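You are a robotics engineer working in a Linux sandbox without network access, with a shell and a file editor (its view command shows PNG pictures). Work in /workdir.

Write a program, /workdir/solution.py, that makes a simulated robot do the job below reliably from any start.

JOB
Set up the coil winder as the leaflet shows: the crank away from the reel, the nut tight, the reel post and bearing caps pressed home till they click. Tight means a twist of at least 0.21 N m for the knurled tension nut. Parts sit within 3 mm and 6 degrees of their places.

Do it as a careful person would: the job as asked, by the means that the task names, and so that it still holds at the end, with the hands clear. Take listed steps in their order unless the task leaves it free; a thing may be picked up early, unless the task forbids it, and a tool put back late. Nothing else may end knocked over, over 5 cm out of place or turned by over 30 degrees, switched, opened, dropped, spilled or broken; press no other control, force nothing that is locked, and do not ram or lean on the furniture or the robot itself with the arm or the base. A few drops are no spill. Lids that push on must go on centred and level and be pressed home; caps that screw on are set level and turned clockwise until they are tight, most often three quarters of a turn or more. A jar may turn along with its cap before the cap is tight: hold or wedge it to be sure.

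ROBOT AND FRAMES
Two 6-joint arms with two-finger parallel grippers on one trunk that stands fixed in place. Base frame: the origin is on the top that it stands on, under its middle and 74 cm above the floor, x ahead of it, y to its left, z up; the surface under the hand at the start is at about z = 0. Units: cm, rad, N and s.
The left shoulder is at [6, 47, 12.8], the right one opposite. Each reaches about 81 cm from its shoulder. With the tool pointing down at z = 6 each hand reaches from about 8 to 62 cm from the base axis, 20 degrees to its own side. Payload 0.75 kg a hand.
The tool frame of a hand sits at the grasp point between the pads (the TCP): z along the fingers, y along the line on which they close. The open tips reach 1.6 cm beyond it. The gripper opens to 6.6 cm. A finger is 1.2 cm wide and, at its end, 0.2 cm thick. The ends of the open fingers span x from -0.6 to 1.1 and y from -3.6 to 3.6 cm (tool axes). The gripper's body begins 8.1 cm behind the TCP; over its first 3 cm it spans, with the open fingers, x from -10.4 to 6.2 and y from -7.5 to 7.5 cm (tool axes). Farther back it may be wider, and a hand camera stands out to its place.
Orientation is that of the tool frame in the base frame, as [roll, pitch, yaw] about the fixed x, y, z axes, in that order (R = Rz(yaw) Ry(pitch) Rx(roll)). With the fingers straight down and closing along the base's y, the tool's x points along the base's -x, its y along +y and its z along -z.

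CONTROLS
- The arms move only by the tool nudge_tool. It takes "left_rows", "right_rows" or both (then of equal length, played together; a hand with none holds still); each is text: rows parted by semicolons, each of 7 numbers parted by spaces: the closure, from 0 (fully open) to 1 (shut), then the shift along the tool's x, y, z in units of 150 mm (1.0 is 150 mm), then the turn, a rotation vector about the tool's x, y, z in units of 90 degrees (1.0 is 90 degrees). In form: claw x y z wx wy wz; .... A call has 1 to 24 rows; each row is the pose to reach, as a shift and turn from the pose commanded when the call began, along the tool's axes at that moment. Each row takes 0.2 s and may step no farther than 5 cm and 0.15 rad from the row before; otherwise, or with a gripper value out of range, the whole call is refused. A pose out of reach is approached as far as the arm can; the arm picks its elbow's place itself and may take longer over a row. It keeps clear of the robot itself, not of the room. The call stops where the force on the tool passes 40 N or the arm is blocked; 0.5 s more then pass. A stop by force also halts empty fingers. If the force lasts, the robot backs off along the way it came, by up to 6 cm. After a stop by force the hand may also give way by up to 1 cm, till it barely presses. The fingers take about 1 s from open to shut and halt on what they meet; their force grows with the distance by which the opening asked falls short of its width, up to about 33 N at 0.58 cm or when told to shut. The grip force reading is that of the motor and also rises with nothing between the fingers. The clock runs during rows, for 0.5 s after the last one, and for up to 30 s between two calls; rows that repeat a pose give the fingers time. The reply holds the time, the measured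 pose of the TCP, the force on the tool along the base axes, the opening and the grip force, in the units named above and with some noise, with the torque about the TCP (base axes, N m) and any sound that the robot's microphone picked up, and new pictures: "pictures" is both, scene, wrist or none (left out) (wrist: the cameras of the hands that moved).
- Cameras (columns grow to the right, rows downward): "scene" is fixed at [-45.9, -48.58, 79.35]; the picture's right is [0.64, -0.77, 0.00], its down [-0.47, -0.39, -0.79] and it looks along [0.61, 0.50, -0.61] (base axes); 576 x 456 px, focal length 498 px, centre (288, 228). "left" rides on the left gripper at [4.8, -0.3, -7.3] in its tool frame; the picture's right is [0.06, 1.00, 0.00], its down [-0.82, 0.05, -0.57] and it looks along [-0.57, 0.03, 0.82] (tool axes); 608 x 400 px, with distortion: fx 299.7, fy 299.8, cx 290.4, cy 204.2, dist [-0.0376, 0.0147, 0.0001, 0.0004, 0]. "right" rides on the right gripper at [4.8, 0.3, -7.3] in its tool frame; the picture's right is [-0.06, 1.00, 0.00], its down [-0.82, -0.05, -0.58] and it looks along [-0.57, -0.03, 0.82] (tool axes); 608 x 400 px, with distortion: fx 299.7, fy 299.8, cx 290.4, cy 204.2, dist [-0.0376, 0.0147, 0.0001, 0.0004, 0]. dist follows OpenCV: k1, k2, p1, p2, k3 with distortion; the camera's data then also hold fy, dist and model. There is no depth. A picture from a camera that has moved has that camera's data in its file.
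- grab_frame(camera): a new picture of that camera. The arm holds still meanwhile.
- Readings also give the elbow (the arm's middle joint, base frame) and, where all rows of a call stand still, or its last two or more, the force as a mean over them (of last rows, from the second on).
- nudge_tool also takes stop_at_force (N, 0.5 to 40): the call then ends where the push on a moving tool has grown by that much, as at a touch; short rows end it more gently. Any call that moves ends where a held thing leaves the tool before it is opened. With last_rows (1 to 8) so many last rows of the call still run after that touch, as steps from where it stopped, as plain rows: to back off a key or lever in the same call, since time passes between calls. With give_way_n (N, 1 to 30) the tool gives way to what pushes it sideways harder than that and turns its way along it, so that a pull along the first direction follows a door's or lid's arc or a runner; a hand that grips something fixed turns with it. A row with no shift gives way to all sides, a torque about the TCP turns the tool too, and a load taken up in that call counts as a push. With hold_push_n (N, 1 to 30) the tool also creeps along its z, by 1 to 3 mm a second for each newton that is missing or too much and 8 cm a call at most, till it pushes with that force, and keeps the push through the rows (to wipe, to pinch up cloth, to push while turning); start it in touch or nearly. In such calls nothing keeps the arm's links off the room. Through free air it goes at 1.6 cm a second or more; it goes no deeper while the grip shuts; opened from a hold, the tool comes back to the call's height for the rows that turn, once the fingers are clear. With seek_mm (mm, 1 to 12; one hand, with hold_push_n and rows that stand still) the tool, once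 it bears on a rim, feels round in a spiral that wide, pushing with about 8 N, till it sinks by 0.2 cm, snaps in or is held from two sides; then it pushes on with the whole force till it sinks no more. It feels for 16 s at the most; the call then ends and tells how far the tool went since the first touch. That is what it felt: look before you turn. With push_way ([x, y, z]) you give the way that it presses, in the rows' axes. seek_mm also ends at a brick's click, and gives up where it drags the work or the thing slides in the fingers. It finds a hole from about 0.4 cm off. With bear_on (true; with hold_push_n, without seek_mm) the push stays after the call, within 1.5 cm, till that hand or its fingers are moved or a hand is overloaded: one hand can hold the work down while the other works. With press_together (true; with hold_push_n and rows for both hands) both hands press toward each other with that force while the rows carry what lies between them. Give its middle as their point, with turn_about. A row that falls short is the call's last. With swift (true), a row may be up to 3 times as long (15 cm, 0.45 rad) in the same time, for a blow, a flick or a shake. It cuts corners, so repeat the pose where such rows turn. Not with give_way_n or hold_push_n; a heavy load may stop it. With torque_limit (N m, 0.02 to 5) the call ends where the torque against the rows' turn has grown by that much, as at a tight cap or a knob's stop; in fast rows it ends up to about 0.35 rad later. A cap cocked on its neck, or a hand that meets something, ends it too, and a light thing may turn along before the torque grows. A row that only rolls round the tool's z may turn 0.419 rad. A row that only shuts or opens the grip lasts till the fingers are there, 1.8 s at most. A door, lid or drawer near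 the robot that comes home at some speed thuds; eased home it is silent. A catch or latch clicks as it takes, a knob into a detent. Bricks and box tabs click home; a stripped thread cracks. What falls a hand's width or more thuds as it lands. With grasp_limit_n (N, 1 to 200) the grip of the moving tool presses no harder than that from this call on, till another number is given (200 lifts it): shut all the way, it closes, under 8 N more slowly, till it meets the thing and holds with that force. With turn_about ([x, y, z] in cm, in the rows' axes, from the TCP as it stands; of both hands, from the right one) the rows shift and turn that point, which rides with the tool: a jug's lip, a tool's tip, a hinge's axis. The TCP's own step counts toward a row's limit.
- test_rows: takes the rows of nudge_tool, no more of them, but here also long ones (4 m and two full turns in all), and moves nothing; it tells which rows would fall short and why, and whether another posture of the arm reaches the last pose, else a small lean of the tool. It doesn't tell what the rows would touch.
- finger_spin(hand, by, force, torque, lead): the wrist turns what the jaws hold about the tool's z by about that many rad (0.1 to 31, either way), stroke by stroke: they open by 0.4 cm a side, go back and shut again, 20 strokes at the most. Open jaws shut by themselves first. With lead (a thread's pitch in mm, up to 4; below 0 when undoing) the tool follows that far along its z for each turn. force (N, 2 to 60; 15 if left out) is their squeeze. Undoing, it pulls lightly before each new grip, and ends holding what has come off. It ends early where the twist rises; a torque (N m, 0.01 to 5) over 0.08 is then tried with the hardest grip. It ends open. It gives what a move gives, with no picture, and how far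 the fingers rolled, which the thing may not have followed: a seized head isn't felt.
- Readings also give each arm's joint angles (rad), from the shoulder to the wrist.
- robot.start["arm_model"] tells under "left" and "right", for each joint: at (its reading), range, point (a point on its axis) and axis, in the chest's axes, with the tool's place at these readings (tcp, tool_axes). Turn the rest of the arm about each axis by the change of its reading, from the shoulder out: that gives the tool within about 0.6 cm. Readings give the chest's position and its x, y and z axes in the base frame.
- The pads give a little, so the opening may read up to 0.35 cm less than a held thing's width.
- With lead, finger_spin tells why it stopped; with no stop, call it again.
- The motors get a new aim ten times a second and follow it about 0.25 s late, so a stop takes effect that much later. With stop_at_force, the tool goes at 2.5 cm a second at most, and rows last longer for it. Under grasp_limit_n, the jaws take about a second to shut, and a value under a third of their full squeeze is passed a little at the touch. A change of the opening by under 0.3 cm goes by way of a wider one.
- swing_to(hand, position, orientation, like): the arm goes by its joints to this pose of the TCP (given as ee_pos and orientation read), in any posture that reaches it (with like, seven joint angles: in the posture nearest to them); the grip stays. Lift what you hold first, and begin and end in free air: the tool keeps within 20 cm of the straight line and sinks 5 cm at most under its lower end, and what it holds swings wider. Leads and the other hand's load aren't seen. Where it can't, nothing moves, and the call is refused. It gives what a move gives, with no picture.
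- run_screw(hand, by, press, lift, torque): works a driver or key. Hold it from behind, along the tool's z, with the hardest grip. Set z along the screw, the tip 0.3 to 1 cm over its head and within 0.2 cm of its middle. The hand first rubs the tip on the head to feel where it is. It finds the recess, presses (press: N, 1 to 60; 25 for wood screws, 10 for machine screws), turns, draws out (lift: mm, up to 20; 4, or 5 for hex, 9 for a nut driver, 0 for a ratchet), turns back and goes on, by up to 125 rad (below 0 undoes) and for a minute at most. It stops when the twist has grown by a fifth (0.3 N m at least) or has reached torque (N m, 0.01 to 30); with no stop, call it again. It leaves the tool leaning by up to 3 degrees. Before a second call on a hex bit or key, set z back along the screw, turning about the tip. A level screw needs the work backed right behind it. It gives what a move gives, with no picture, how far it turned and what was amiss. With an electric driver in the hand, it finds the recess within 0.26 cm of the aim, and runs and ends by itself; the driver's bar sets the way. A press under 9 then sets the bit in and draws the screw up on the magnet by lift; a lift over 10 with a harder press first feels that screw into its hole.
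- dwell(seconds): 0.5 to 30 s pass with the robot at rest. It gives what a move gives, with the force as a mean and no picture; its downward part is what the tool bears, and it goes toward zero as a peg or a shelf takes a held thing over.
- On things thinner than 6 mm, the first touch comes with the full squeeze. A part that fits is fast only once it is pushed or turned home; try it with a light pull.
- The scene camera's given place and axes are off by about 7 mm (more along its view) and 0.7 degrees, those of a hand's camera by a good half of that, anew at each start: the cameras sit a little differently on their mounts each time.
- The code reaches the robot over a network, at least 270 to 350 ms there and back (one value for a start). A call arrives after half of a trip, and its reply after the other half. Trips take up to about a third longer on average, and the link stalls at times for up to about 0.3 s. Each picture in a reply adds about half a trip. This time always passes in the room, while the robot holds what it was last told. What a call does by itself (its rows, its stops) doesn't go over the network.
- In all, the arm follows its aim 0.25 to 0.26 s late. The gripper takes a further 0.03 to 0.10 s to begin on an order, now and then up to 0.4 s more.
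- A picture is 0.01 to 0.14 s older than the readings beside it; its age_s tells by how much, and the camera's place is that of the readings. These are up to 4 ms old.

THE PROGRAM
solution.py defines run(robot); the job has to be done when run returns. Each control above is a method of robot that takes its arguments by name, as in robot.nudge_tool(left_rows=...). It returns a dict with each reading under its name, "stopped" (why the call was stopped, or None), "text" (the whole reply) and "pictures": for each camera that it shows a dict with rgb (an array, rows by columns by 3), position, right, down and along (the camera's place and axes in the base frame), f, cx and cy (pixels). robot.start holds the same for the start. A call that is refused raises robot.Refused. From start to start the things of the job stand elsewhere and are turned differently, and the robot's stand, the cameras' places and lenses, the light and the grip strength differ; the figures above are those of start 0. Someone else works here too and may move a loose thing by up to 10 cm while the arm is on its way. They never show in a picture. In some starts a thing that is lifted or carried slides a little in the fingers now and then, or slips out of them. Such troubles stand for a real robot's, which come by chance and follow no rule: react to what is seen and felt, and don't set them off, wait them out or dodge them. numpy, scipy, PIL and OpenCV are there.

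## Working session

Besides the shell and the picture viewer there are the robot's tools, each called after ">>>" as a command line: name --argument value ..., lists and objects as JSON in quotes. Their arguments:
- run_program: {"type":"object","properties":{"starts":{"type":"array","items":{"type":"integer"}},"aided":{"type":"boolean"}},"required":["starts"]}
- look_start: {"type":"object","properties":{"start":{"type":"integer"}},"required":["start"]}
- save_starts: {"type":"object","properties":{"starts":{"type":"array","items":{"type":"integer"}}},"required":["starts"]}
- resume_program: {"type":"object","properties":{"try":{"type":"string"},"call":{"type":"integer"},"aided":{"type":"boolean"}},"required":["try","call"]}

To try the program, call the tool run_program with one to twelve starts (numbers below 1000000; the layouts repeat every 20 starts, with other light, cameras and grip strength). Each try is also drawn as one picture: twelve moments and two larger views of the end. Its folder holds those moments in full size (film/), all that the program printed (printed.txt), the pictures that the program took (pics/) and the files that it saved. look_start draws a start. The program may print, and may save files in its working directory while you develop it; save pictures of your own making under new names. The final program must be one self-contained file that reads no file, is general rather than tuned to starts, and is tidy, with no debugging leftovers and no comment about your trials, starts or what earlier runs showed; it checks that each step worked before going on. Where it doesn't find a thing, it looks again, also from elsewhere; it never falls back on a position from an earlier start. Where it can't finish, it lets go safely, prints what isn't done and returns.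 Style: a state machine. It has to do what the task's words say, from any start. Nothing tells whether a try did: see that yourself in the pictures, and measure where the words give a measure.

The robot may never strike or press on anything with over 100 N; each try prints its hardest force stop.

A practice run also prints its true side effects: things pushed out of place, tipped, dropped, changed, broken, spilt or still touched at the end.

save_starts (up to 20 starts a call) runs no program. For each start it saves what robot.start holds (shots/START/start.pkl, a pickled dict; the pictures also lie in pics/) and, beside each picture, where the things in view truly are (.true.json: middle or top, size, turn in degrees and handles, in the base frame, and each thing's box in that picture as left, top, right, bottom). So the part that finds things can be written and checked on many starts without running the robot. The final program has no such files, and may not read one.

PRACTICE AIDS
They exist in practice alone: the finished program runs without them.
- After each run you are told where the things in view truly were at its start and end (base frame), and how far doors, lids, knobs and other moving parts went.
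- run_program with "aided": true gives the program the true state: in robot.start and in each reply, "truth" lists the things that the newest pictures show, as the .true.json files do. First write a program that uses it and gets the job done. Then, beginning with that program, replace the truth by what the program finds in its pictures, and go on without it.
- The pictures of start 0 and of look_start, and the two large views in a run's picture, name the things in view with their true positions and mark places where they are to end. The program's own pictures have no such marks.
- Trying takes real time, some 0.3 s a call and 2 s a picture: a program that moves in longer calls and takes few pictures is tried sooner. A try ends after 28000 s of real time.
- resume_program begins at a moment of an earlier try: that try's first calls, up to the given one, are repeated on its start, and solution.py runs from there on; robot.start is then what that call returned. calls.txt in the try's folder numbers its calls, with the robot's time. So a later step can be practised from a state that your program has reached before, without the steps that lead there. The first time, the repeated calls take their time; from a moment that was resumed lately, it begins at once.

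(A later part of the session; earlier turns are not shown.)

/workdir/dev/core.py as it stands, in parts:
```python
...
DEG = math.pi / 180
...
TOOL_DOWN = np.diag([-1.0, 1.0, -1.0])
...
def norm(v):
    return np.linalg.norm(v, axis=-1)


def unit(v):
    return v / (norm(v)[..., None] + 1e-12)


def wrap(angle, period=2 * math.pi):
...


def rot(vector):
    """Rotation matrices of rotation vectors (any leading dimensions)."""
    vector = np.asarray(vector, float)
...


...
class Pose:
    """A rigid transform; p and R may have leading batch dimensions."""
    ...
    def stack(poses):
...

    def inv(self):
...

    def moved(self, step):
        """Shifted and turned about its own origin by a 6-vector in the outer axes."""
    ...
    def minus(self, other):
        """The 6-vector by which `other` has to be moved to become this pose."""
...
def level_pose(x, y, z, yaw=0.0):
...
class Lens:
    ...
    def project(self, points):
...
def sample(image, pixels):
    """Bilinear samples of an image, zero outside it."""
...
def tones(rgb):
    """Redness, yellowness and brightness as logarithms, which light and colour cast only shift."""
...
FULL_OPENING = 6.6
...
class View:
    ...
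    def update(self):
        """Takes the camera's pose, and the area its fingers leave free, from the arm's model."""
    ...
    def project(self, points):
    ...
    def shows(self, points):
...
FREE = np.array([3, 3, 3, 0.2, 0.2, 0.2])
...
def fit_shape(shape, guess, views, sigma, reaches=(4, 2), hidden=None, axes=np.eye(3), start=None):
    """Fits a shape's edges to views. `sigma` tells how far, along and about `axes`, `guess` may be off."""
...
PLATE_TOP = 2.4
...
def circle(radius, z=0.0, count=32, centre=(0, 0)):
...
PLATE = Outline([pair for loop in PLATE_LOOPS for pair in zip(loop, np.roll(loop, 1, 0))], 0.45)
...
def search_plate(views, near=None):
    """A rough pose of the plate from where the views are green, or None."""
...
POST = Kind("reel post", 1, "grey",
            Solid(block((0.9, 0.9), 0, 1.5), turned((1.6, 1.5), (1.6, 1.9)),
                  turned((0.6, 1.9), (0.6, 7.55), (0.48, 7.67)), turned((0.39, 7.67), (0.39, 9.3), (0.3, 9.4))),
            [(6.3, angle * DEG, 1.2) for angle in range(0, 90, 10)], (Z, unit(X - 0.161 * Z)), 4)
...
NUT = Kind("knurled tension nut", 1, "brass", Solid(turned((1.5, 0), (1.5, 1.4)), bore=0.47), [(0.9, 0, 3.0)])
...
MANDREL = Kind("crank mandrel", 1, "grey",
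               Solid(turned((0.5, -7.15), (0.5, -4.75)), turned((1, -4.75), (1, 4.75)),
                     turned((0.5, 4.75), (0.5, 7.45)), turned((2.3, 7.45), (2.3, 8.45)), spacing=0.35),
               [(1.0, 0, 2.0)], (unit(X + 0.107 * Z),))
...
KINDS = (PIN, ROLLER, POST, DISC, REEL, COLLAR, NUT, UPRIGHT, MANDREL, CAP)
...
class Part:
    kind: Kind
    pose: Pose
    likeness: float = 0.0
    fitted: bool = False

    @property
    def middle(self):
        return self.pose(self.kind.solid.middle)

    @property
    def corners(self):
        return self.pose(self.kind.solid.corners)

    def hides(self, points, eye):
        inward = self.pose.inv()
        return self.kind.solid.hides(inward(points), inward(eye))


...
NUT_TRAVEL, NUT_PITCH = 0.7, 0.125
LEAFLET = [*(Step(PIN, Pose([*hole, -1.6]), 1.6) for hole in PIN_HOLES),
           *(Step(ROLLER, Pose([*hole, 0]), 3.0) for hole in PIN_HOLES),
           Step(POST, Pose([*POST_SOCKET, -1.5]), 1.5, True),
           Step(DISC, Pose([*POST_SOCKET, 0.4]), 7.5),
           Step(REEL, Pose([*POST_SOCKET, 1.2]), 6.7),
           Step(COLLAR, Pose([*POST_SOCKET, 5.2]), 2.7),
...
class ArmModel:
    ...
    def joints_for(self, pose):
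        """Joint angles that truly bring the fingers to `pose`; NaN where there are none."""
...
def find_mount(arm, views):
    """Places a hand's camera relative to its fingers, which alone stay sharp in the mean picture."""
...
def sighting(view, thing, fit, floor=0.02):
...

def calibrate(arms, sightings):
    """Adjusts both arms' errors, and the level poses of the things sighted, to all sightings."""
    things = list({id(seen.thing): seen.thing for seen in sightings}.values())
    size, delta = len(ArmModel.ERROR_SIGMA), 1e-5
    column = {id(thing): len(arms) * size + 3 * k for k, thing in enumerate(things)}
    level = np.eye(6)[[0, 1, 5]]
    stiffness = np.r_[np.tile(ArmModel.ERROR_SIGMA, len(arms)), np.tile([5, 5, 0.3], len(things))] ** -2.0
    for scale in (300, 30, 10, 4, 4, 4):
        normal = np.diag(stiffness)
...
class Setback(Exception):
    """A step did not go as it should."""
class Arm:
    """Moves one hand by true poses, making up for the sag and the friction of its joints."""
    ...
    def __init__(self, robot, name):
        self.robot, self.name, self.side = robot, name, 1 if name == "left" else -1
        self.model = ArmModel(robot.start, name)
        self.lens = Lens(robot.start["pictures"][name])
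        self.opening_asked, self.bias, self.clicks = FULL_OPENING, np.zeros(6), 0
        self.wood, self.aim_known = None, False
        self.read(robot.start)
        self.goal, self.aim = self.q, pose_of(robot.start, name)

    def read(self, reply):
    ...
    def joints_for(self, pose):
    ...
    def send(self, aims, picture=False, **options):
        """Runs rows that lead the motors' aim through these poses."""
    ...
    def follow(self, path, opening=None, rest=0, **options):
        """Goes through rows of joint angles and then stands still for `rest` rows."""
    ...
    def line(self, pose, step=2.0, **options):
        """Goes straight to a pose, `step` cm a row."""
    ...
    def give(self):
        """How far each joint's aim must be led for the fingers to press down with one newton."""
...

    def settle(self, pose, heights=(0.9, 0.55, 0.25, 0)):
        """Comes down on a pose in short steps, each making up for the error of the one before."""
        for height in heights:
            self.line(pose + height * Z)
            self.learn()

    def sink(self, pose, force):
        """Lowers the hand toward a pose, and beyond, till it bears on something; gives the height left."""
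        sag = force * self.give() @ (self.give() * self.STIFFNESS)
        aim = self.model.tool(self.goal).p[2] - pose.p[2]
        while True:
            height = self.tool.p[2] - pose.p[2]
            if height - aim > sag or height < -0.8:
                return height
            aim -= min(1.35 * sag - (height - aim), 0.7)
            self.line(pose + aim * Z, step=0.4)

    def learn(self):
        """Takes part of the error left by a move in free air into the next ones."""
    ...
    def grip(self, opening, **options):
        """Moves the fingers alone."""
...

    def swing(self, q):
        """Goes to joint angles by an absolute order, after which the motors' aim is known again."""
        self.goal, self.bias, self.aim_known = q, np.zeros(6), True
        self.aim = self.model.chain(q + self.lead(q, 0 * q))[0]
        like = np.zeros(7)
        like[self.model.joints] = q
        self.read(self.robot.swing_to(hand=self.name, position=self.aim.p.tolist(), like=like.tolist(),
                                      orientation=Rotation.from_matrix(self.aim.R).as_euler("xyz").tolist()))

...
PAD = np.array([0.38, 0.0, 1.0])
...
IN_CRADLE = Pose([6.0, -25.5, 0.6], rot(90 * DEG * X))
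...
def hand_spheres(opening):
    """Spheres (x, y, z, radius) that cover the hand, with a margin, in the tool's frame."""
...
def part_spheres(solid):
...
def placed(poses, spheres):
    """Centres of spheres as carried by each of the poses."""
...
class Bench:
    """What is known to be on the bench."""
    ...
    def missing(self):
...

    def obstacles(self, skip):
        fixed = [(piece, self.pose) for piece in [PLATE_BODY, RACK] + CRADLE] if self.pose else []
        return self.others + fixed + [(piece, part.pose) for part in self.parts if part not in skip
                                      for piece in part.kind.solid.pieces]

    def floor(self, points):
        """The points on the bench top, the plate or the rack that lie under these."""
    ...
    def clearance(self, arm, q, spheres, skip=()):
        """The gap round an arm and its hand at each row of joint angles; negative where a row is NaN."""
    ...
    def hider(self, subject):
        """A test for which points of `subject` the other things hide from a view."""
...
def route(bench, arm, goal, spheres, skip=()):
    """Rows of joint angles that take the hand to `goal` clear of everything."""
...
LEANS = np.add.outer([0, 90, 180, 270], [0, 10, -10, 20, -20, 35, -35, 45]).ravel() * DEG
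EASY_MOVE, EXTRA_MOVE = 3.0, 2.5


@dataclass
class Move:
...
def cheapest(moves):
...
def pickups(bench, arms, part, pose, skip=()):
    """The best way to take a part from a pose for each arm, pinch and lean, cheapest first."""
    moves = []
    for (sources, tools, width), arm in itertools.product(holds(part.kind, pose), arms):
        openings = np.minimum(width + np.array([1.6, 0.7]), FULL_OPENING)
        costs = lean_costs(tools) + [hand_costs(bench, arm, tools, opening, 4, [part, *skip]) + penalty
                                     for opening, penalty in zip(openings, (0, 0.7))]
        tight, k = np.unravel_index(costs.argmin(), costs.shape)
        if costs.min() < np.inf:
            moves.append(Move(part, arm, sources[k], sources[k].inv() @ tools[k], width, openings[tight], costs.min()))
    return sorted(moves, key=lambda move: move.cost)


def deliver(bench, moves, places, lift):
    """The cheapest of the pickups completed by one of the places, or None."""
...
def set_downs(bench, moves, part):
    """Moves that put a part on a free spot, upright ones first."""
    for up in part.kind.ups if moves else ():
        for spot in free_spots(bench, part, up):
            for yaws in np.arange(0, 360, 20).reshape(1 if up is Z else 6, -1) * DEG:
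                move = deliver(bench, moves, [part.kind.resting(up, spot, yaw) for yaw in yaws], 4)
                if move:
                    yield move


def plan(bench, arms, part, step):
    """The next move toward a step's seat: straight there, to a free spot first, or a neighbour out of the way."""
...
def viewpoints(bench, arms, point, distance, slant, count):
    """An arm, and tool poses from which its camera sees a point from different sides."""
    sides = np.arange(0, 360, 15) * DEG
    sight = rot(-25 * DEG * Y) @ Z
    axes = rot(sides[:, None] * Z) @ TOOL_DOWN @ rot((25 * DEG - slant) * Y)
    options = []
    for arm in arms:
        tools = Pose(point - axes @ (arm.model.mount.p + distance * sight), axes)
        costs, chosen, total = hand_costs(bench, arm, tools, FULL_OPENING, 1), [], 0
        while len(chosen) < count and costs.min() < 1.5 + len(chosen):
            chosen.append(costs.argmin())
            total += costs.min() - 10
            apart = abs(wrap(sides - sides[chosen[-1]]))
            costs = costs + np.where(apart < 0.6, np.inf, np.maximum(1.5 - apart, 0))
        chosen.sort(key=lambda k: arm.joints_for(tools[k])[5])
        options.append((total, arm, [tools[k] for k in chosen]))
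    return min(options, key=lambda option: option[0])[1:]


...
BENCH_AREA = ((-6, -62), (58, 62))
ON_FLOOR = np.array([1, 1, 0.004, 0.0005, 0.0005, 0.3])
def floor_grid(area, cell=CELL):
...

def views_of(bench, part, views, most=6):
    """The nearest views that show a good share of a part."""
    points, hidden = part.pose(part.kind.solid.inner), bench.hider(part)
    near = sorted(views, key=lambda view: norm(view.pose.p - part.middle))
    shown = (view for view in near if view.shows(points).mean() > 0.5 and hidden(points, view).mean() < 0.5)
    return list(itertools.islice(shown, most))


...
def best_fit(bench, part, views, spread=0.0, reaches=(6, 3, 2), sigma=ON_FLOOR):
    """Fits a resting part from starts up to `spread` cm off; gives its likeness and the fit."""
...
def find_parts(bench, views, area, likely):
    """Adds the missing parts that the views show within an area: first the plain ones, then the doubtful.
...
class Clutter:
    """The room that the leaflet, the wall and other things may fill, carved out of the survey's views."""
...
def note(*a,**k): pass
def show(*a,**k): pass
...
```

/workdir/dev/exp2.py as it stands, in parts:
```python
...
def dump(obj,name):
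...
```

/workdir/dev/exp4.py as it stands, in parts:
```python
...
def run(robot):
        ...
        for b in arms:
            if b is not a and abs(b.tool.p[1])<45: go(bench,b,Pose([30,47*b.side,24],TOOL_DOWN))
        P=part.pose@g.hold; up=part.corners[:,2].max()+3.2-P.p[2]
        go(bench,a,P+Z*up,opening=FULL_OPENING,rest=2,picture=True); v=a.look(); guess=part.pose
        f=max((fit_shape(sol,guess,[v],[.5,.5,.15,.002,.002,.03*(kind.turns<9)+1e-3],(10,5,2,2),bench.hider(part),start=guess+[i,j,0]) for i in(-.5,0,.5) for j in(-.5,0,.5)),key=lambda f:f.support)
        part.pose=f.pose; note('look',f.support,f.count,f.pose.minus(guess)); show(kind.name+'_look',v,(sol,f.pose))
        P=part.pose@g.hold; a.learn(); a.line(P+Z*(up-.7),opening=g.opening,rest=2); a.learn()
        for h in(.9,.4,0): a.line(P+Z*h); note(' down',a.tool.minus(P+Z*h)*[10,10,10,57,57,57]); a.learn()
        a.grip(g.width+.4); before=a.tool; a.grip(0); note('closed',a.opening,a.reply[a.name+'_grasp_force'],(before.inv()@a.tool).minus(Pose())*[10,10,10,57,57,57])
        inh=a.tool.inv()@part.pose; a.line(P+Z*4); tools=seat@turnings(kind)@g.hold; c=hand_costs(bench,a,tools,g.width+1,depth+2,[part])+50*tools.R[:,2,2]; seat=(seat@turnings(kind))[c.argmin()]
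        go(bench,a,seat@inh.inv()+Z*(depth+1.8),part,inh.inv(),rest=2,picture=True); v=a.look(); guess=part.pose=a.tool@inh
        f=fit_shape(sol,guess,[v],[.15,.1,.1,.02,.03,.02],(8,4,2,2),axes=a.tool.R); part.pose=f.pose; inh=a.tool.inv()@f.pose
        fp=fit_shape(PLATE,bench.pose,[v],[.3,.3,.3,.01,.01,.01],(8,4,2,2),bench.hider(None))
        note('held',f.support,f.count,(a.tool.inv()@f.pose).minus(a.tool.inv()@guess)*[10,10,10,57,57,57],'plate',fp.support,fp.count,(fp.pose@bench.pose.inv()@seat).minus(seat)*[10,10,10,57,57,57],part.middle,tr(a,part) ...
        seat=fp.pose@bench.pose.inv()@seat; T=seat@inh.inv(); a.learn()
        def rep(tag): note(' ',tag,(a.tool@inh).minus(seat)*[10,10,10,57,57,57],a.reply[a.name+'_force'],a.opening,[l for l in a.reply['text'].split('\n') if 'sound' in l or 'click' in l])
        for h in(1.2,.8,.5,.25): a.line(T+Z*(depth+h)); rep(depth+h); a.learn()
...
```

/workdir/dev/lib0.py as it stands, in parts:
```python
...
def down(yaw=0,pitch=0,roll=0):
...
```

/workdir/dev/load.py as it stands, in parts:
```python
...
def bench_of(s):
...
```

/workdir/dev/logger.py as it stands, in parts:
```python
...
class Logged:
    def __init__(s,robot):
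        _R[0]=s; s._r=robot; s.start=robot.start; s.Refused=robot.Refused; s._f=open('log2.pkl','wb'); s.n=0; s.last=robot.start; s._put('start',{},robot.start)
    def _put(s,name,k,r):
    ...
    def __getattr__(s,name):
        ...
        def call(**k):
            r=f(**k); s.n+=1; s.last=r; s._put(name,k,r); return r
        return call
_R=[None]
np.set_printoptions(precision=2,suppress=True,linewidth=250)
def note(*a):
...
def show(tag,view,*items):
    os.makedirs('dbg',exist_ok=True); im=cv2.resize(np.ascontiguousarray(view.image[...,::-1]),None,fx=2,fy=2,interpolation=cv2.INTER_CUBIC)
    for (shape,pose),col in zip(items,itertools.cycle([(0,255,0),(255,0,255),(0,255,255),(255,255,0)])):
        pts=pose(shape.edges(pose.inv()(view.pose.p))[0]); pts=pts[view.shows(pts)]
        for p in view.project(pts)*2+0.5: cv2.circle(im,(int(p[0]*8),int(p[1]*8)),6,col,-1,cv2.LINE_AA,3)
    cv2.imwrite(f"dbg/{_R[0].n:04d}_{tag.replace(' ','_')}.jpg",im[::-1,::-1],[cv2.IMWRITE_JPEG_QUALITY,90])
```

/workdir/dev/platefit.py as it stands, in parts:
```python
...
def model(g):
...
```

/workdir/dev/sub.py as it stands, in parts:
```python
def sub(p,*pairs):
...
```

```bash
cd /workdir && cat > src/j_crew.py <<'EOF'


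# ------------------------------------------------------------------- going about and looking around

# Places of the left hand for its survey, mirrored for the right: distance and azimuth from the
# shoulder, and the hand's turn from that azimuth (degrees).
SURVEY = [(28, -10, 60), (22, -30, 120), (34, -40, 90), (34, -50, 60), (40, -50, 35), (28, -30, 20),
          (34, -60, 10), (28, -60, -30), (34, -60, -60), (34, -60, -90), (28, -40, -120), (24, -10, -120)]
# Attitudes in which it calibrates on the plate: turn, pitch and roll (degrees), and the camera's height.
CALIBRATION = [(-130, 0, 0, 19), (-80, -15, 12, 24), (-40, 0, -15, 19), (0, -20, 0, 25),
               (-15, 0, 0, 18), (30, 0, 15, 20), (80, -15, -12, 24), (130, 0, 0, 19)]
PLAIN, DOUBTFUL = 0.68, 0.45


def around(point, reach):
    return point[:2] - reach, point[:2] + reach


class Crew:
    """Both arms, taking turns at the bench."""

    def __init__(self, robot):
        self.arms = [Arm(robot, "right"), Arm(robot, "left")]
        self.bench = Bench(self.arms)

    def travel(self, arm, q, **options):
        spheres, skip = hand_spheres(max(arm.opening, options.get("opening", 0))), []
        if arm.load:
            load, skip = part_spheres(arm.load.kind.solid), [arm.load]
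            spheres = np.vstack([spheres, np.c_[arm.held(load[:, :3]), load[:, 3]]])
        arm.bias = np.zeros(6)
        arm.follow(route(self.bench, arm, q, spheres, skip), **options)

    def park(self, but=None):
        for arm in self.arms:
            if arm is not but and norm(arm.tool.p - arm.parking.p) > 4:
                self.travel(arm, arm.joints_for(arm.parking))

    def view_from(self, arm, pose, **options):
        self.park(but=arm)
        self.travel(arm, arm.joints_for(pose), rest=2, picture=True, **options)
        return arm.look()

    def survey(self, arm, turn=0.0):
        """Views of an arm's half of the bench."""
        views = []
        for distance, azimuth, yaw in np.array(SURVEY) * [1, arm.side * DEG, arm.side * DEG]:
            place = arm.model.shoulder * [1, 1, 0] + rot(azimuth * Z) @ [distance, 0, 24]
            views.append(self.view_from(arm, Pose(place, rot((azimuth + yaw + turn) * Z) @ TOOL_DOWN),
                                        opening=FULL_OPENING))
        return views

    def plate_views(self, arm, middle):
        """Views of the plate with every joint of the wrist in many positions."""
        views = []
        for yaw, pitch, roll, height in np.array(CALIBRATION) * [arm.side * DEG, DEG, arm.side * DEG, 1]:
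            for aside in range(6, 20):
                point = middle + arm.side * aside * Y
                way = point - arm.model.shoulder
                axes = rot((math.atan2(way[1], way[0]) + yaw) * Z) @ rot(-pitch * Y) @ rot(roll * X) @ TOOL_DOWN
                sight = axes @ [-0.3, 0, 0.95]
                pose = Pose(point + sight * height / sight[2] - axes @ arm.model.mount.p, axes)
                if not np.isnan(arm.model.joints_for(Pose.stack([pose, pose + 1.5 * unit(way * [1, 1, 0])]))).any():
                    views.append(self.view_from(arm, pose, opening=FULL_OPENING))
                    break
        return views

    def plate_sightings(self, views, near):
        guesses_by_view = [(view, search_plate([view], near)) for view in views]
        fits = [(view, fit_shape(PLATE, guess, [view], FREE, (20, 12, 6, 3, 2)))
                for view, guess in guesses_by_view if guess]
        return [sighting(view, self.bench, fit) for view, fit in fits if fit.support > 0.7]

    def learn_wood(self, views):
        """Takes each camera's colour of the bench top as its reference."""
        points = self.bench.floor(floor_grid(((5, -50), (42, 50)), 1))
        points = points[points[..., 2] == 0]
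        for arm in self.arms:
            seen = [sample(view.image, view.project(points))[view.shows(points)] for view in views if view.arm is arm]
            arm.wood = np.median(tones(np.vstack(seen)), 0)

    def views_round(self, point, distance, slant, count):
        arm, tools = viewpoints(self.bench, self.arms, point, distance, slant, count)
        return [self.view_from(arm, tool, opening=FULL_OPENING) for tool in tools]

    def view_before(self, arm, part, tool, opening):
        """A view of a part with the hand turned as in the pose `tool` and drawn back from it."""
        sights = arm.model.mount.p + np.array([12, 13.5, 15, 17, 19, 22])[:, None] * SIGHT
        tools = Pose.stack([Pose(part.middle - tool.R @ sight, tool.R) for sight in sights])
        q = arm.model.joints_for(tools) + 0 * arm.model.joints_for(tools + Z)
        clear = self.bench.clearance(arm, q, hand_spheres(FULL_OPENING)) > 0.8
        clear &= placed(tools, hand_spheres(FULL_OPENING)[:12])[..., 2].min(-1) > part.corners[:, 2].max() + 1
        if clear.any():
            return self.view_from(arm, tools[clear.argmax()], opening=FULL_OPENING)
        return self.view_from(arm, tool + LIFT * Z, opening=opening)

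    def forget_gone(self, views, least=0.25):
        """Takes the loose parts off the record that the views should show and do not."""
        for part in self.bench.loose():
            near = [view for view in views_of(self.bench, part, views, share=0.8) if norm(view.pose.p - part.middle) < 30]
            if near and best_fit(self.bench, part, near, 0.4)[0] < least:
                note("gone", part.kind.name, part.middle)  #dev
                self.bench.parts.remove(part)

    def look_for_parts(self, views, area, likely=()):
        self.forget_gone(views)
        if views and self.bench.missing():
            find_parts(self.bench, views, area, [(MANDREL, self.bench.pose @ IN_CRADLE), *likely])

    def examine(self, part):
        """Finds a part afresh from nearby; what cannot be found again was no part."""
        views = self.views_round(part.middle, 13 + part.kind.solid.radius, 30 * DEG, 3)
        if len(views) > 1:
            self.bench.parts.remove(part)
            known = list(self.bench.parts)
            self.look_for_parts(views, around(part.middle, 5 + part.kind.solid.radius))
            for found in set(self.bench.parts) - set(known):
                found.examined = True
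                note("examined", part.kind.name, part.likeness, found.kind.name, found.likeness, found.middle)  #dev
            for view in views: show("examine", view, (part.kind.solid, part.pose))  #dev
        part.examined = True

    def find_foot(self, post):
        """Finds how the square foot under the post's flange is turned; tells whether that worked."""
        views = self.views_round(post.pose(0.8 * Z), 14, (56 if post.pose.tilt < 0.5 else 30) * DEG, 3)
        if not views:
            return False
        post.pose = best_fit(self.bench, post, views, 0.5)[1].pose
        hidden, inward = self.bench.hider(post), post.pose.inv()

        def not_foot(points, view):
            return hidden(points, view) | (inward(points)[:, 2] > 1.4)

        fits = [fit_shape(POST.solid, post.pose @ level_pose(0, 0, 0, yaw * DEG), views,
                          [0.03, 0.03, 0.03, 0.001, 0.001, 0.2], (4, 2, 2), not_foot, post.pose.R)
                for yaw in range(0, 90, 10)]
        best = max(fits, key=lambda fit: fit.support)
        note("foot", [round(f.support, 2) for f in fits], [round(wrap(f.pose.yaw / DEG, 90), 1) for f in fits], best.count)  #dev
        for view in views: show("foot", view, (POST.solid, best.pose))  #dev
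        post.pose = best.pose
        return best.support > DOUBTFUL
EOF
cat > src/k_job.py <<'EOF'


# -------------------------------------------------------------------------------- the state machine

# Shifts and turns by which a part is offered to its seat again when it has come down on the rim.
TAPS = [np.zeros(6)] + [np.r_[0.1 * math.sqrt(k) * rot(2.4 * k * Z) @ X, 0, 0, (k % 3 - 1) * 1.5 * DEG]
                        for k in range(1, 9)]
IN_HAND = np.array([0.1, 0.07, 0.05, 0.01, 0.015, 0.01])
SLID_IN_HAND = np.array([0.8, 0.1, 0.8, 0.01, 0.3, 0.01])
NUT_TWIST = 0.31
MOST_TRIES = 12


class Job:
    """Each state is a method that does its work, checks it, and returns the next state."""

    def __init__(self, robot):
        self.crew = Crew(robot)
        self.arms, self.bench = self.crew.arms, self.crew.bench
        self.steps, self.sightings, self.hints = list(LEAFLET), [], []
        self.move, self.foot_seen = None, None
        self.tries = self.taps = self.surveys = 0

    @property
    def step(self):
        return self.steps[0]

    def count_try(self):
        self.tries += 1
        return self.tries <= MOST_TRIES

    def calibrate(self):
        """Finds the plate, calibrates both arms on it, and maps the bench."""
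        if not self.count_try():
            return self.finish
        survey, sightings, plate = [], [], None
        for arm in self.arms:
            arm.swing(arm.joints_for(arm.parking))
        for arm in self.arms:
            survey += self.crew.survey(arm, 0.3 * math.sin(2 * (self.tries - 1)))
            plate = plate or search_plate(survey)
            if plate is None:
                self.arms.reverse()
                raise Setback("the base plate was not found")
            views = self.crew.plate_views(arm, plate.p)
            if not find_mount(arm, views + survey[-len(SURVEY):]):
                raise Setback(f"the {arm.name} camera does not show its fingers")
            for view in views:
                view.update()
            seen = max((self.crew.plate_sightings(views, plate @ level_pose(0, 0, 0, yaw)) for yaw in (0, math.pi)), key=len)
            note("sightings", arm.name, len(seen), len(views), plate.p)  #dev
            if len(seen) < 5:
                raise Setback(f"the {arm.name} camera saw too little of the base plate")
            sightings += seen
            found = arm.model.tool(seen[0].q) @ arm.model.mount @ seen[0].pose
            plate = level_pose(*found.p[:2], PLATE_TOP, found.yaw)
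        self.bench.pose = plate
        calibrate(self.arms, sightings)
        for view in survey:
            view.update()
        self.crew.learn_wood(survey)
        self.crew.look_for_parts(survey, BENCH_AREA)
        self.bench.clutter = Clutter(self.bench, survey)
        note("plate", self.bench.pose.p, self.bench.pose.yaw / DEG, np.array([(s.arm.model.tool(s.q) @ s.arm.model.mount @ s.pose).minus(self.bench.pose) for s in sightings]).std(0) * MM)  #dev
        for p in self.bench.parts: note(" found", p.kind.name, p.likeness, p.middle, p.pose.tilt / DEG, truth(p))  #dev
        self.tries = 0
        return self.choose

    def choose(self):
        """Plans the next move toward the leaflet's next step."""
        if not self.steps or not self.count_try():
            return self.finish
        if any(part.kind is NUT and part.fitted for part in self.bench.parts) and self.step.kind is NUT:
            return self.tighten
        for part in self.bench.loose():
            if part.likeness < PLAIN and not part.examined and part in self.bench.parts:
                self.crew.examine(part)
        parts = [part for part in self.bench.loose() if part.kind is self.step.kind]
        if not parts or (self.hints and self.bench.missing()):
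            return self.search
        self.hints = []
        if self.step.kind is POST and self.foot_seen is not parts[0]:
            if not self.crew.find_foot(parts[0]):
                return self.lose(parts[0])
            self.foot_seen = parts[0]
        self.move, self.taps = cheapest(plan(self.bench, self.arms, part, self.step) for part in parts), 0
        if not self.move:
            print(f"No way was found to take the {self.step.kind.name}; looking again.")
            return self.lose(parts[0])
        self.move.part.pose = self.move.source
        m = self.move; note("== plan", m.part.kind.name, m.arm.name, m.cost, m.width, m.opening, "lean", 180 - (m.source @ m.hold).tilt / DEG, 180 - (m.target @ m.hold).tilt / DEG, m.to_seat, m.target.p)  #dev
        return self.look

    def lose(self, part):
        """Takes a part off the record, to be searched for round the place where it last was."""
        note("lose", part.kind.name, part.middle)  #dev
        self.bench.parts.remove(part)
        self.hints = [(part.middle, 30, 20), (part.middle, 20, 11)]
        return self.choose

    def search(self):
        """Looks for missing parts, first round where they last were and then all over the bench."""
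        likely = [(self.step.kind, self.bench.pose @ self.step.seat)]
        if self.hints:
            point, distance, reach = self.hints.pop()
            views = self.crew.views_round(self.bench.floor(point) + Z, distance, 25 * DEG, 4)
            self.crew.look_for_parts(views, around(point, reach), likely)
        else:
            self.surveys += 1
            turn = 0.4 * math.sin(2 * self.surveys)
            views = [view for arm in self.arms for view in self.crew.survey(arm, turn)]
            self.crew.look_for_parts(views, BENCH_AREA, likely)
        for p in self.bench.loose(): note(" has", p.kind.name, p.likeness, p.middle, p.pose.tilt / DEG, truth(p))  #dev
        return self.choose

    def look(self):
        """Locates the part from just above its grip; it or its neighbours may have been moved."""
        move, part = self.move, self.move.part
        view = self.crew.view_before(move.arm, part, part.pose @ move.hold, move.opening)
        sigma = ON_FLOOR * ([1, 1, 1, 1, 1, 0.001] if part.kind.turns > 2 and part.pose.tilt < 0.5 else 1)
        score, fit = best_fit(self.bench, part, [view], 0.5, (10, 5, 2, 2), sigma)
        note("look", score, fit.count, fit.pose.minus(part.pose) * MM, truth(Part(part.kind, fit.pose))); show("look " + part.kind.name, view, (part.kind.solid, fit.pose))  #dev
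        if score < DOUBTFUL:
            return self.lose(part)
        before, neighbours = part.corners, self.bench.loose()
        part.pose = fit.pose
        self.crew.forget_gone([view])
        self.hints = [(other.middle, 24, 14) for other in neighbours if other not in self.bench.parts]
        if norm(part.corners - before).max() > 0.6:
            self.foot_seen = None
            return self.choose
        return self.choose if self.hints else self.pick

    def pick(self):
        move, part, arm = self.move, self.move.part, self.move.arm
        tool = part.pose @ move.hold
        arm.learn()
        arm.line(tool + (LIFT - 0.5) * Z, opening=move.opening, rest=2)
        arm.learn()
        arm.settle(tool)
        if norm(arm.tool.p - tool.p) > 0.45:
            raise Setback(f"the fingers did not get round the {part.kind.name}")
        arm.grip(move.width + 0.4)
        arm.grip(0)
        note("closed", arm.opening, arm.reply[arm.name + "_grasp_force"], arm.tool.minus(tool) * MM)  #dev
        if not arm.grips(move.width):
            self.lose(part)
            raise Setback(f"the fingers did not close on the {part.kind.name}")
        planned = move.hold.inv()
        arm.load, arm.held = part, planned.moved((arm.tool.inv() @ part.pose).minus(planned) * [1, 0, 1, 0, 1, 0])
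        at_seat = norm((part.pose.p - (self.bench.pose @ self.step.seat).p)[:2]) < 1
        arm.rise(self.step.depth + 2 if at_seat else LIFT)
        return self.carry

    def carry(self):
        """Brings the part over its place, and sees how it sits in the fingers and where the plate is."""
        move, part, arm = self.move, self.move.part, self.move.arm
        height = self.step.depth + 1.8 if move.to_seat else LIFT - 0.5
        view = self.crew.view_from(arm, move.target @ arm.held.inv() + height * Z)
        if not arm.grips(move.width):
            raise Setback(f"the {part.kind.name} is not in the grip as it was")
        expected, solid = view.tool @ arm.held, part.kind.solid
        fit = fit_shape(solid, expected, [view], IN_HAND, (6, 3, 2, 2), axes=view.tool.R)
        slides = [view.tool @ Pose(PAD, rot(turn * Y)) @ Pose(-PAD) @ arm.held + drop * -Z
                  for drop in (0, 0.3, 0.6, 0.9) for turn in (-0.3, -0.15, 0, 0.15, 0.3)]
        slid = max((fit_shape(solid, expected, [view], SLID_IN_HAND, (10, 5, 2, 2), axes=view.tool.R, start=start)
                    for start in slides), key=lambda other: other.support * other.count ** 0.25)
        note("held", fit.support, fit.count, (view.tool.inv() @ fit.pose).minus(arm.held) * MM, "slid", slid.support, slid.count, (view.tool.inv() @ slid.pose).minus(arm.held) * MM, truth(Part(part.kind, fit.pose)), arm.opening)  #dev
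        show("held " + part.kind.name, view, (solid, fit.pose), (solid, slid.pose))  #dev
        if slid.support > max(fit.support + 0.15, 0.6):
            part.pose, arm.held = slid.pose, view.tool.inv() @ slid.pose
            return self.replan
        part.pose, arm.held = fit.pose, view.tool.inv() @ fit.pose
        arm.learn()
        if not move.to_seat:
            return self.set_down
        plate = fit_shape(PLATE, self.bench.pose, [view], [0.1, 0.1, 0.002, 1e-4, 1e-4, 1e-3], (6, 3, 2),
                          self.bench.hider(None))
        self.seat = plate.pose @ self.bench.pose.inv() @ move.target if plate.support > 0.7 else move.target
        note("plate", plate.support, plate.count, self.seat.minus(move.target) * MM)  #dev
        return self.insert

    def replan(self):
        """Finds a way to the same place, or to a free spot, for a part that has slid in the fingers."""
        move, arm = self.move, self.move.arm
        if not self.count_try():
            return self.finish
        held = replace(move, hold=arm.held.inv(), cost=0)
        again = deliver(self.bench, [held], [move.target], self.step.depth + 2 if move.to_seat else LIFT)
        self.move = again or next(set_downs(self.bench, [replace(held, to_seat=False)], move.part), move)
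        note("replan", bool(again), self.move.cost, self.move.target.p)  #dev
        return self.carry

    def set_down(self):
        move, arm = self.move, self.move.arm
        tool = move.target @ arm.held.inv()
        arm.settle(tool, (1.2, 0.7))
        height = arm.sink(tool, 2)
        note("set down", height)  #dev
        self.release()
        self.foot_seen = None
        return self.choose

    def release(self):
        move, arm = self.move, self.move.arm
        arm.press(0)
        arm.grip(min(move.width + 0.8, FULL_OPENING))
        arm.load, move.part.pose = None, move.target
        arm.rise(max(LIFT, self.step.depth + 2 if move.to_seat else 0) - 0.2)

    def insert(self):
        """Offers the part to its seat and lets it slide down."""
        arm, depth = self.move.arm, self.step.depth
        arm.clicks = 0
        tool = self.seat.moved(TAPS[self.taps % len(TAPS)]) @ arm.held.inv()
        arm.settle(tool + (depth + 0.25) * Z)
        note("settled", arm.tool.minus(tool + (depth + 0.25) * Z) * MM)  #dev
        height = arm.sink(tool, 3)
        for force in (3, 5, 7):
            note("sunk", height, arm.tool.minus(tool) * MM, arm.reply[arm.name + "_force"], arm.clicks)  #dev
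            if height < 0.25:
                break
            arm.wiggle(force)
            height, before = arm.sink(tool, force), height
            if min(height, before) > depth - 0.3:
                break
        if height < min(0.9, depth - 0.45):
            return self.press
        self.taps += 1
        arm.press(0)
        arm.line(tool + (depth + 1.5) * Z, step=0.7)
        if self.taps % len(TAPS) == 0:
            self.move = next(set_downs(self.bench, [replace(self.move, hold=arm.held.inv(), to_seat=False)],
                                       self.move.part), self.move)
            raise Setback(f"the {self.step.kind.name} did not go into its seat")
        return self.insert if self.taps % 3 else self.carry

    def press(self):
        """Presses the part home, till it clicks if it is one that does."""
        arm = self.move.arm
        arm.press(7)
        for force in (11, 15, 19, 24) if self.step.clicks else ():
            note("pressed", (arm.tool @ arm.held).minus(self.seat) * MM, arm.reply[arm.name + "_force"], arm.clicks)  #dev
            if arm.clicks:
                break
            arm.wiggle(force)
        note("pressed", (arm.tool @ arm.held).minus(self.seat) * MM, arm.reply[arm.name + "_force"], arm.clicks)  #dev
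        self.release()
        return self.check

    def check(self):
        """Looks whether the part sits in its seat."""
        move, part, arm = self.move, self.move.part, self.move.arm
        views = [self.crew.view_before(arm, part, move.target @ move.hold, arm.opening_asked)]
        for more in (True, False):
            score, fit = best_fit(self.bench, part, views, 0, (10, 5, 2, 2), [0.03, 0.03, 0.5, 0.02, 0.02, 0.02])
            miss = norm(fit.pose(part.kind.solid.middle) - part.middle)
            note("check", score, fit.count, fit.pose.minus(part.pose) * MM, truth(part)); show("check " + part.kind.name, views[-1], (part.kind.solid, fit.pose))  #dev
            if score > DOUBTFUL and miss < 0.28:
                break
            if not more:
                return self.lose(part)
            views += self.crew.views_round(part.middle, 13 + part.kind.solid.radius, 45 * DEG, 2)
        if self.step.clicks and not arm.clicks:
            raise Setback(f"the {part.kind.name} did not click home")
        part.fitted = True
        return self.tighten if part.kind is NUT else self.advance

    def tighten(self):
        """Runs the nut down stroke by stroke in a light grip, trying it in the hardest grip after each."""
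        nut = next(part for part in self.bench.parts if part.kind is NUT)
        arm, (level, _, width) = self.move.arm, NUT.pinches[0]
        way = nut.pose.p - arm.model.shoulder
        axes = rot(math.atan2(way[1], way[0]) * Z) @ TOOL_DOWN

        def grips(first, last, count):
            """Joint angles round the nut, from one turn about the vertical to another."""
            turns = np.linspace(first, last, count)[:, None] * Z
            return arm.joints_for(Pose(np.tile(nut.pose.p + (level + PAD[2]) * Z, (count, 1)), rot(turns) @ axes))

        self.crew.park(but=arm)
        self.crew.travel(arm, arm.joints_for(arm.model.tool(grips(2.7, 2.7, 1)[0]) + 3 * Z), opening=width + 1.2)
        for _ in range(12):
            arm.settle(arm.model.tool(grips(2.7, 2.7, 1)[0]), (0.4, 0))
            arm.grip(0, grasp_limit_n=9)
            if not arm.grips(width):
                raise Setback("the fingers did not close on the nut")
            arm.follow(grips(2.7, -2.4, 42))
            nut.pose = nut.pose + -5.1 / (2 * math.pi) * NUT_PITCH * Z
            arm.grip(0, grasp_limit_n=200)
            arm.look(); note("stroke", arm.opening, (arm.goal - arm.q) * 1000, arm.reply[arm.name + "_moment"], truth(nut))  #dev
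            tight = arm.twist(NUT_TWIST)
            arm.press(0)
            arm.grip(width + 1.2)
            if tight:
                arm.rise(3.5)
                return self.advance
            arm.follow(grips(-2.4, 2.7, 42))
        raise Setback("the nut did not get tight")

    def advance(self):
        self.steps.pop(0)
        self.tries = 0
        return self.choose

    def recover(self):
        """Gets the hands into free air after a setback, and finds out whether the part is still held."""
        if not self.count_try():
            return self.finish
        for arm in self.arms:
            if arm.load and arm.opening < 0.7:
                arm.load.pose = arm.tool @ arm.held
                self.lose(arm.load)
                arm.load = None
            if not arm.load and self.move and arm is self.move.arm:
                arm.grip(min(max(arm.opening + 0.5, self.move.opening), FULL_OPENING), grasp_limit_n=200)
            if not arm.aim_known:
                arm.send([arm.aim + 3 * Z])
                arm.swing(arm.q)
            elif arm.tool.p[2] < 15:
                arm.rise(LIFT)
        if not self.bench.clutter:
            return self.calibrate
        return self.carry if self.move and self.move.arm.load else self.choose

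    def finish(self):
        """Puts down what is still held and takes both hands clear."""
        for arm in self.arms:
            if arm.load:
                lowest = (arm.tool @ arm.held)(arm.load.kind.solid.corners)[:, 2].min()
                arm.load = None
                arm.sink(arm.tool + lowest * -Z, 2)
                arm.press(0)
                arm.grip(min(arm.opening + 1, FULL_OPENING))
                arm.rise(LIFT)
        self.crew.park()

    def report(self):
        if self.steps:
            print("Not done:", ", ".join(step.kind.name for step in self.steps))
        else:
            print("The coil winder is set up.")


def run(robot):
    job = Job(robot)
    state = job.calibrate
    job, state = resume(robot, job, state)  #dev
    while state:
        checkpoint(job, state)  #dev
        try:
            state = state()
        except (Setback, robot.Refused) as setback:
            print(f"Setback in state {state.__name__}: {setback}")
            note("SETBACK", state.__name__, setback)  #dev
            state = None if state == job.finish else job.recover
    job.report()
EOF
cat > /tmp/e.py <<'EOF'
from sub import *
sub('/workdir/src/f_arm.py',
('''        self.wood, self.aim_known = None, False
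''','''        self.wood, self.aim_known = None, False
        self.load, self.held = None, None
        self.parking = Pose([30, 42 * self.side, 24], TOOL_DOWN)
'''),
('''    def settle(self''','''    def wiggle(self, force):
        """Presses down while the hand makes a small circle, which frees a part that binds."""
        ring = self.tool.moved(np.c_[circle(0.12, count=8), np.zeros((8, 3))])
        self.follow(np.vstack([self.joints_for(ring), self.q]) + force * self.give())
        self.press(force)

    def twist(self, torque):
        """Turns the wrist clockwise with about this torque (N m); tells whether what it grips stands it."""
        lead, turns = 100 * torque / self.STIFFNESS[5], []
        while len(turns) < 40 and not (len(turns) > 1 and min(turns[-2:]) > 0.75 * lead):
            before = self.q[5]
            self.follow(np.r_[self.goal[:5], before - lead], rest=2)
            turns.append(before - self.q[5])
            note(" twist", turns[-1] * 1000, self.reply[self.name + "_moment"], self.opening, self.reply.get("heard"))  #dev
            if len(turns) > 2 and sum(turns[-3:]) < 0.25 * lead:
                return True
        return False

    def rise(self, height):
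        """Goes straight up by a height, or as far as the arm reaches."""
        poses = self.model.tool(self.goal).moved(np.linspace(0, height, 21)[:, None] * np.eye(6)[2])
        self.line(poses[max((~np.isnan(self.model.joints_for(poses)[:, 0])).sum() - 1, 0)], step=1.0)

    def settle(self'''),
('''        sag = force * self.give() @ (self.give() * self.STIFFNESS)
''','''        sag = max(force * self.give() @ (self.give() * self.STIFFNESS), 0.3)
'''),
('''    def swing(self''','''    def grips(self, width):
        return -0.45 < self.opening - width < 0.15

    def swing(self'''))
sub('/workdir/src/d2_parts.py',('''    fitted: bool = False
''','''    examined: bool = False
    fitted: bool = False
'''))
sub('/workdir/src/g_bench.py',('''    def obstacles(self''','''    def loose(self):
        return [part for part in self.parts if not part.fitted]

    def obstacles(self'''))
sub('/workdir/src/h_plan.py',('''EASY_MOVE, EXTRA_MOVE = 3.0, 2.5
''','''EASY_MOVE, EXTRA_MOVE = 3.0, 2.5
LIFT = 4.0
SIGHT = rot(-25 * DEG * Y) @ Z
'''),('opening, 4, [part','opening, LIFT, [part'),('for yaw in yaws], 4)','for yaw in yaws], LIFT)'),
('''    sight = rot(-25 * DEG * Y) @ Z
''',''),('distance * sight','distance * SIGHT'))
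sub('/workdir/src/i_find.py',('views, most=6)','views, most=6, share=0.5)'),('view.shows(points).mean() > 0.5 and hidden(points, view).mean() < 0.5','view.shows(points).mean() > share and hidden(points, view).mean() < 1 - share'))
sub('/workdir/src/k_job.py',('self.steps, self.sightings, self.hints = list(LEAFLET), [], []','self.steps, self.hints = list(LEAFLET), []'),('self.move, self.foot_seen = None, None','self.move = self.seat = self.foot_seen = None'))
EOF
./py /tmp/e.py
cat > dev/harness.py <<'EOF'
MM=np.array([10,10,10,57.3,57.3,57.3])
_T={}
def truth(part):
    r=_R[0]; c=[t for t in r.truth if t['name']==part.kind.name] or [t for t in r.alltruth if t['name']==part.kind.name]
    if not c: return ''
    t=min(c,key=lambda t:norm(part.middle-t['centre'])); return f"T{(np.array(t['centre'])-part.middle)*10} y{t['yaw']} t{t.get('tilt')}"
def _dump(obj,name,skip=None):
    class P(pickle.Pickler):
        def persistent_id(s,o):
            if isinstance(o,Logged): return 'robot'
            if skip is not None and o is skip: return 'clutter'
            if isinstance(o,np.ndarray) and o.ndim==3 and o.dtype==np.uint8 and skip is not None: return 'pic'
            if isinstance(o,Kind): return 'kind '+o.name
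            if isinstance(o,Step): return f'step {LEAFLET.index(o)}'
            if isinstance(o,type) and globals().get(o.__name__) is o and o.__module__==Pose.__module__: return 'class '+o.__name__
    with open(name,'wb') as f: P(f).dump(obj)
def _undump(path,robot):
    class U(pickle.Unpickler):
        def persistent_load(s,p):
            if p=='robot': return robot
            if p=='pic': return None
            if p=='clutter': return _undump(os.path.dirname(path)+'/clutter.pkl',robot)
            if p.startswith('kind '): return [k for k in KINDS if k.name==p[5:]][0]
            if p.startswith('step '): return LEAFLET[int(p[5:])]
            return globals()[p[6:]]
    return U(open(path,'rb')).load()
def checkpoint(job,state):
    os.makedirs('ck',exist_ok=True)
    if job.bench.clutter:
        if not os.path.exists('ck/clutter.pkl'): _dump(job.bench.clutter,'ck/clutter.pkl')
        _dump(job,f'ck/{_R[0].n:04d}_{state.__name__}.pkl',job.bench.clutter)
    note('>',state.__name__,f'cpu {time.process_time():.0f}')
    if STOP and STOP(job,state): raise SystemExit
def resume(robot,job,state):
    if not RESUME: return job,state
    old=_undump(RESUME,robot); name=os.path.basename(RESUME)[:-4]; robot.n=int(name[:4])
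    for k,v in job.__dict__.items(): old.__dict__.setdefault(k,v)
    for a in old.arms:
        for k,v in [b for b in job.arms if b.name==a.name][0].__dict__.items(): a.__dict__.setdefault(k,v)
    return old,getattr(old,name[5:])
RESUME=STOP=None
_run=run
def run(robot):
    r=Logged(robot)
    if RESUME:
        first=pickle.load(open(os.path.dirname(RESUME)+'/../start.pkl','rb')); r.start=first
    pickle.dump(dict(r.start),open('start.pkl','wb'))
    try: _run(r)
    except SystemExit: pass
EOF
cat > dev/build.py <<'EOF'
import glob,sys,re
def core(): return ''.join(open(f).read() for f in sorted(glob.glob('/workdir/src/*.py')))
def dev(): return core()+''.join('\n\n'+open(f'/workdir/dev/{f}.py').read() for f in('logger','harness'))
if __name__=='__main__':
    s=core(); open('/workdir/dev/core.py','w').write(dev()+'\ndef note(*a,**k): pass\ndef show(*a,**k): pass\ndef truth(*a): return ""\nundump=_undump\n')
    if sys.argv[1:]==['final']:
        open('/workdir/solution.py','w').write(''.join(l for l in s.splitlines(True) if not l.rstrip().endswith('#dev')))
    elif sys.argv[1:2]==['dev']:
        open('/workdir/solution.py','w').write(dev()+'\n'+'\n'.join(sys.argv[2:])+'\n')
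EOF
./py - <<'EOF'
from sub import *
sub('/workdir/dev/logger.py',("s.n=0; s.last=robot.start;","s.n=0; s.last=robot.start; s.truth=list(robot.start.get('truth',[])); s.alltruth=list(s.truth);"),
("s.n+=1; s.last=r; s._put(name,k,r); return r","s.n+=1; s.last=r; s._put(name,k,r)\n            if r.get('pictures'): s.truth=r.get('truth',[]); s.alltruth+=s.truth\n            if r.get('heard'): note('HEARD',r['heard'])\n            return r"),
('''f"dbg/{_R[0].n:04d}_{tag.replace(' ','_')}.jpg"''','''f"dbg/{_R[0].n:04d}_{len(os.listdir('dbg')):02d}_{tag.replace(' ','_')}.jpg"'''))
EOF
python3 dev/build.py dev && ./py - <<'EOF'
from load import *
d,arms,b=bench_of(22)
for a in arms: a.joints_for=lambda P,a=a:a.model.joints_for(P)
for p in b.parts:
    for sl in(30,56):
        arm,T=viewpoints(b,arms,p.middle,14,sl*DEG,3)
        print(p.kind.name,sl,arm.name,[(round(math.acos(-(t.R@SIGHT)[2])/DEG),round(180-t.tilt/DEG),round(t.p[2],1)) for t in T])
EOF
```

```text
guide pin 30 left [(30, 5, np.float64(8.3)), (30, 5, np.float64(8.3)), (30, 5, np.float64(8.3))]
guide pin 56 left [(56, 31, np.float64(6.7)), (56, 31, np.float64(6.7)), (56, 31, np.float64(6.7))]
winder upright 30 left [(30, 5, np.float64(9.9)), (30, 5, np.float64(9.9)), (30, 5, np.float64(9.9))]
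winder upright 56 left [(56, 31, np.float64(8.3)), (56, 31, np.float64(8.3)), (56, 31, np.float64(8.3))]
knurled tension nut 30 left [(30, 5, np.float64(6.7)), (30, 5, np.float64(6.7)), (30, 5, np.float64(6.7))]
knurled tension nut 56 left [(56, 31, np.float64(5.1)), (56, 31, np.float64(5.1)), (56, 31, np.float64(5.1))]
winder upright 30 left [(30, 5, np.float64(6.8)), (30, 5, np.float64(6.8)), (30, 5, np.float64(6.8))]
winder upright 56 left [(56, 31, np.float64(5.2)), (56, 31, np.float64(5.2)), (56, 31, np.float64(5.2))]
blue collar 30 left [(30, 5, np.float64(6.6)), (30, 5, np.float64(6.6)), (30, 5, np.float64(6.6))]
blue collar 56 left [(56, 31, np.float64(5.0)), (56, 31, np.float64(5.0)), (56, 31, np.float64(5.0))]
bearing cap 30 right [(30, 5, np.float64(6.6)), (30, 5, np.float64(6.6)), (30, 5, np.float64(6.6))]
bearing cap 56 right [(56, 31, np.float64(5.1)), (56, 31, np.float64(5.1)), (56, 31, np.float64(5.1))]
bearing cap 30 left [(30, 5, np.float64(6.9)), (30, 5, np.float64(6.9)), (30, 5, np.float64(6.9))]
bearing cap 56 left [(56, 31, np.float64(5.3)), (56, 31, np.float64(5.3)), (56, 31, np.float64(5.3))]
cork brake disc 30 left [(30, 5, np.float64(6.4)), (30, 5, np.float64(6.4)), (30, 5, np.float64(6.4))]
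cork brake disc 56 left [(56, 31, np.float64(4.8)), (56, 31, np.float64(4.8)), (56, 31, np.float64(4.8))]
guide roller 30 right [(30, 5, np.float64(6.8)), (30, 5, np.float64(6.8)), (30, 5, np.float64(6.8))]
guide roller 56 right [(56, 31, np.float64(5.2)), (56, 31, np.float64(5.2)), (56, 31, np.float64(5.2))]
copper wire reel 30 left [(30, 5, np.float64(8.0)), (30, 5, np.float64(8.0)), (30, 5, np.float64(8.0))]
copper wire reel 56 left [(56, 31, np.float64(6.4)), (56, 31, np.float64(6.4)), (56, 31, np.float64(6.4))]
guide roller 30 right [(30, 5, np.float64(6.7)), (30, 5, np.float64(6.7)), (30, 5, np.float64(6.7))]
guide roller 56 right [(56, 31, np.float64(5.2)), (56, 31, np.float64(5.2)), (56, 31, np.float64(5.2))]
reel post 30 left [(30, 5, np.float64(10.7)), (30, 5, np.float64(10.7)), (30, 5, np.float64(10.7))]
reel post 56 left [(56, 31, np.float64(9.1)), (56, 31, np.float64(9.1)), (56, 31, np.float64(9.1))]
crank mandrel 30 right [(30, 5, np.float64(8.8)), (30, 5, np.float64(8.8)), (30, 5, np.float64(8.8))]
crank mandrel 56 right [(56, 31, np.float64(7.2)), (56, 31, np.float64(7.2)), (56, 31, np.float64(7.2))]
guide pin 30 left [(30, 5, np.float64(6.6)), (30, 5, np.float64(6.6))]
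guide pin 56 left [(56, 31, np.float64(5.0)), (56, 31, np.float64(5.0))]
```

>>> run_program --starts '[8]' --aided true

```text
start 8: the program ran to its end; ended at 2564 s after 1436 calls; force stops 0; side effects: none; picture: runs/017_start8/film.png
truly, at the start (base frame, cm): winder upright middle [22.5, 25.4, 3.9], turned 41.0 degrees; winder upright middle [47.6, 23.2, 3.9], turned -90.0 degrees; crank mandrel middle [33.1, -29.1, 3.0], turned -90.0 degrees; cork brake disc middle [41.7, 27.7, 0.4], turned 179.0 degrees; copper wire reel middle [6.8, 18.6, 2.0], turned 171.0 degrees; blue collar middle [17.7, 35.8, 0.6], turned -166.0 degrees; guide pin middle [14.7, 29.8, 2.3], turned -57.0 degrees; guide roller middle [8.6, -7.6, 1.0], turned 46.0 degrees; guide pin middle [14.5, 14.7, 2.3], turned -168.0 degrees; guide roller middle [34.3, -47.3, 1.0], turned -43.0 degrees; bearing cap middle [38.3, -7.4, 0.9], turned -146.0 degrees; bearing cap middle [46.2, -30.0, 0.9], turned 118.0 degrees; reel post middle [36.7, 36.0, 4.7], turned -145.0 degrees; knurled tension nut middle [23.7, 34.6, 0.7], turned 99.0 degrees; adjustable spanner middle [54.5, -44.0, 0.8], turned -98.0 degrees; copper elbow middle [52.5, -60.0, 1.3], turned -50.0 degrees
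truly, at the end (base frame, cm): winder upright middle [23.6, -1.0, 4.7], turned 90.0 degrees; winder upright middle [23.6, -12.4, 4.7], turned -90.0 degrees; crank mandrel middle [23.6, -8.4, 7.7], turned -90.0 degrees; copper wire reel middle [28.8, 8.6, 5.6], turned -161.0 degrees; blue collar middle [28.8, 8.6, 8.2], turned 158.0 degrees; guide pin middle [31.4, -5.4, 3.1], turned -129.0 degrees; guide roller middle [31.5, -5.4, 3.4], turned 65.0 degrees; guide pin middle [31.4, 1.6, 3.1], turned -158.0 degrees; guide roller middle [31.4, 1.6, 3.4], turned 159.0 degrees; bearing cap middle [38.3, -7.4, 0.9], turned -146.0 degrees; bearing cap middle [23.6, -0.5, 8.7], turned 90.0 degrees; knurled tension nut middle [28.8, 8.6, 9.5], turned 104.0 degrees; g clamp middle [52.5, 40.0, 1.3], turned 82.0 degrees; adjustable spanner middle [54.5, -44.0, 0.8], turned -98.0 degrees; yellow bead pack middle [54.5, 56.5, 1.8], turned 5.0 degrees; copper elbow middle [52.5, -60.0, 1.3], turned -50.0 degrees
Setback in state pick: the fingers did not close on the guide roller
Setback in state tighten: the left arm stopped: stopped in row 2 (left hand): the held thing left the tool; the commanded pose is now the measured one
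Setback in state insert: the bearing cap did not go into its seat
Setback in state insert: the bearing cap did not go into its seat
Setback in state insert: the bearing cap did not go into its seat
Setback in state insert: the bearing cap did not go into its seat
Setback in state insert: the bearing cap did not go into its seat
Setback in state insert: the bearing cap did not go into its seat
Not done: bearing cap, bearing cap
```

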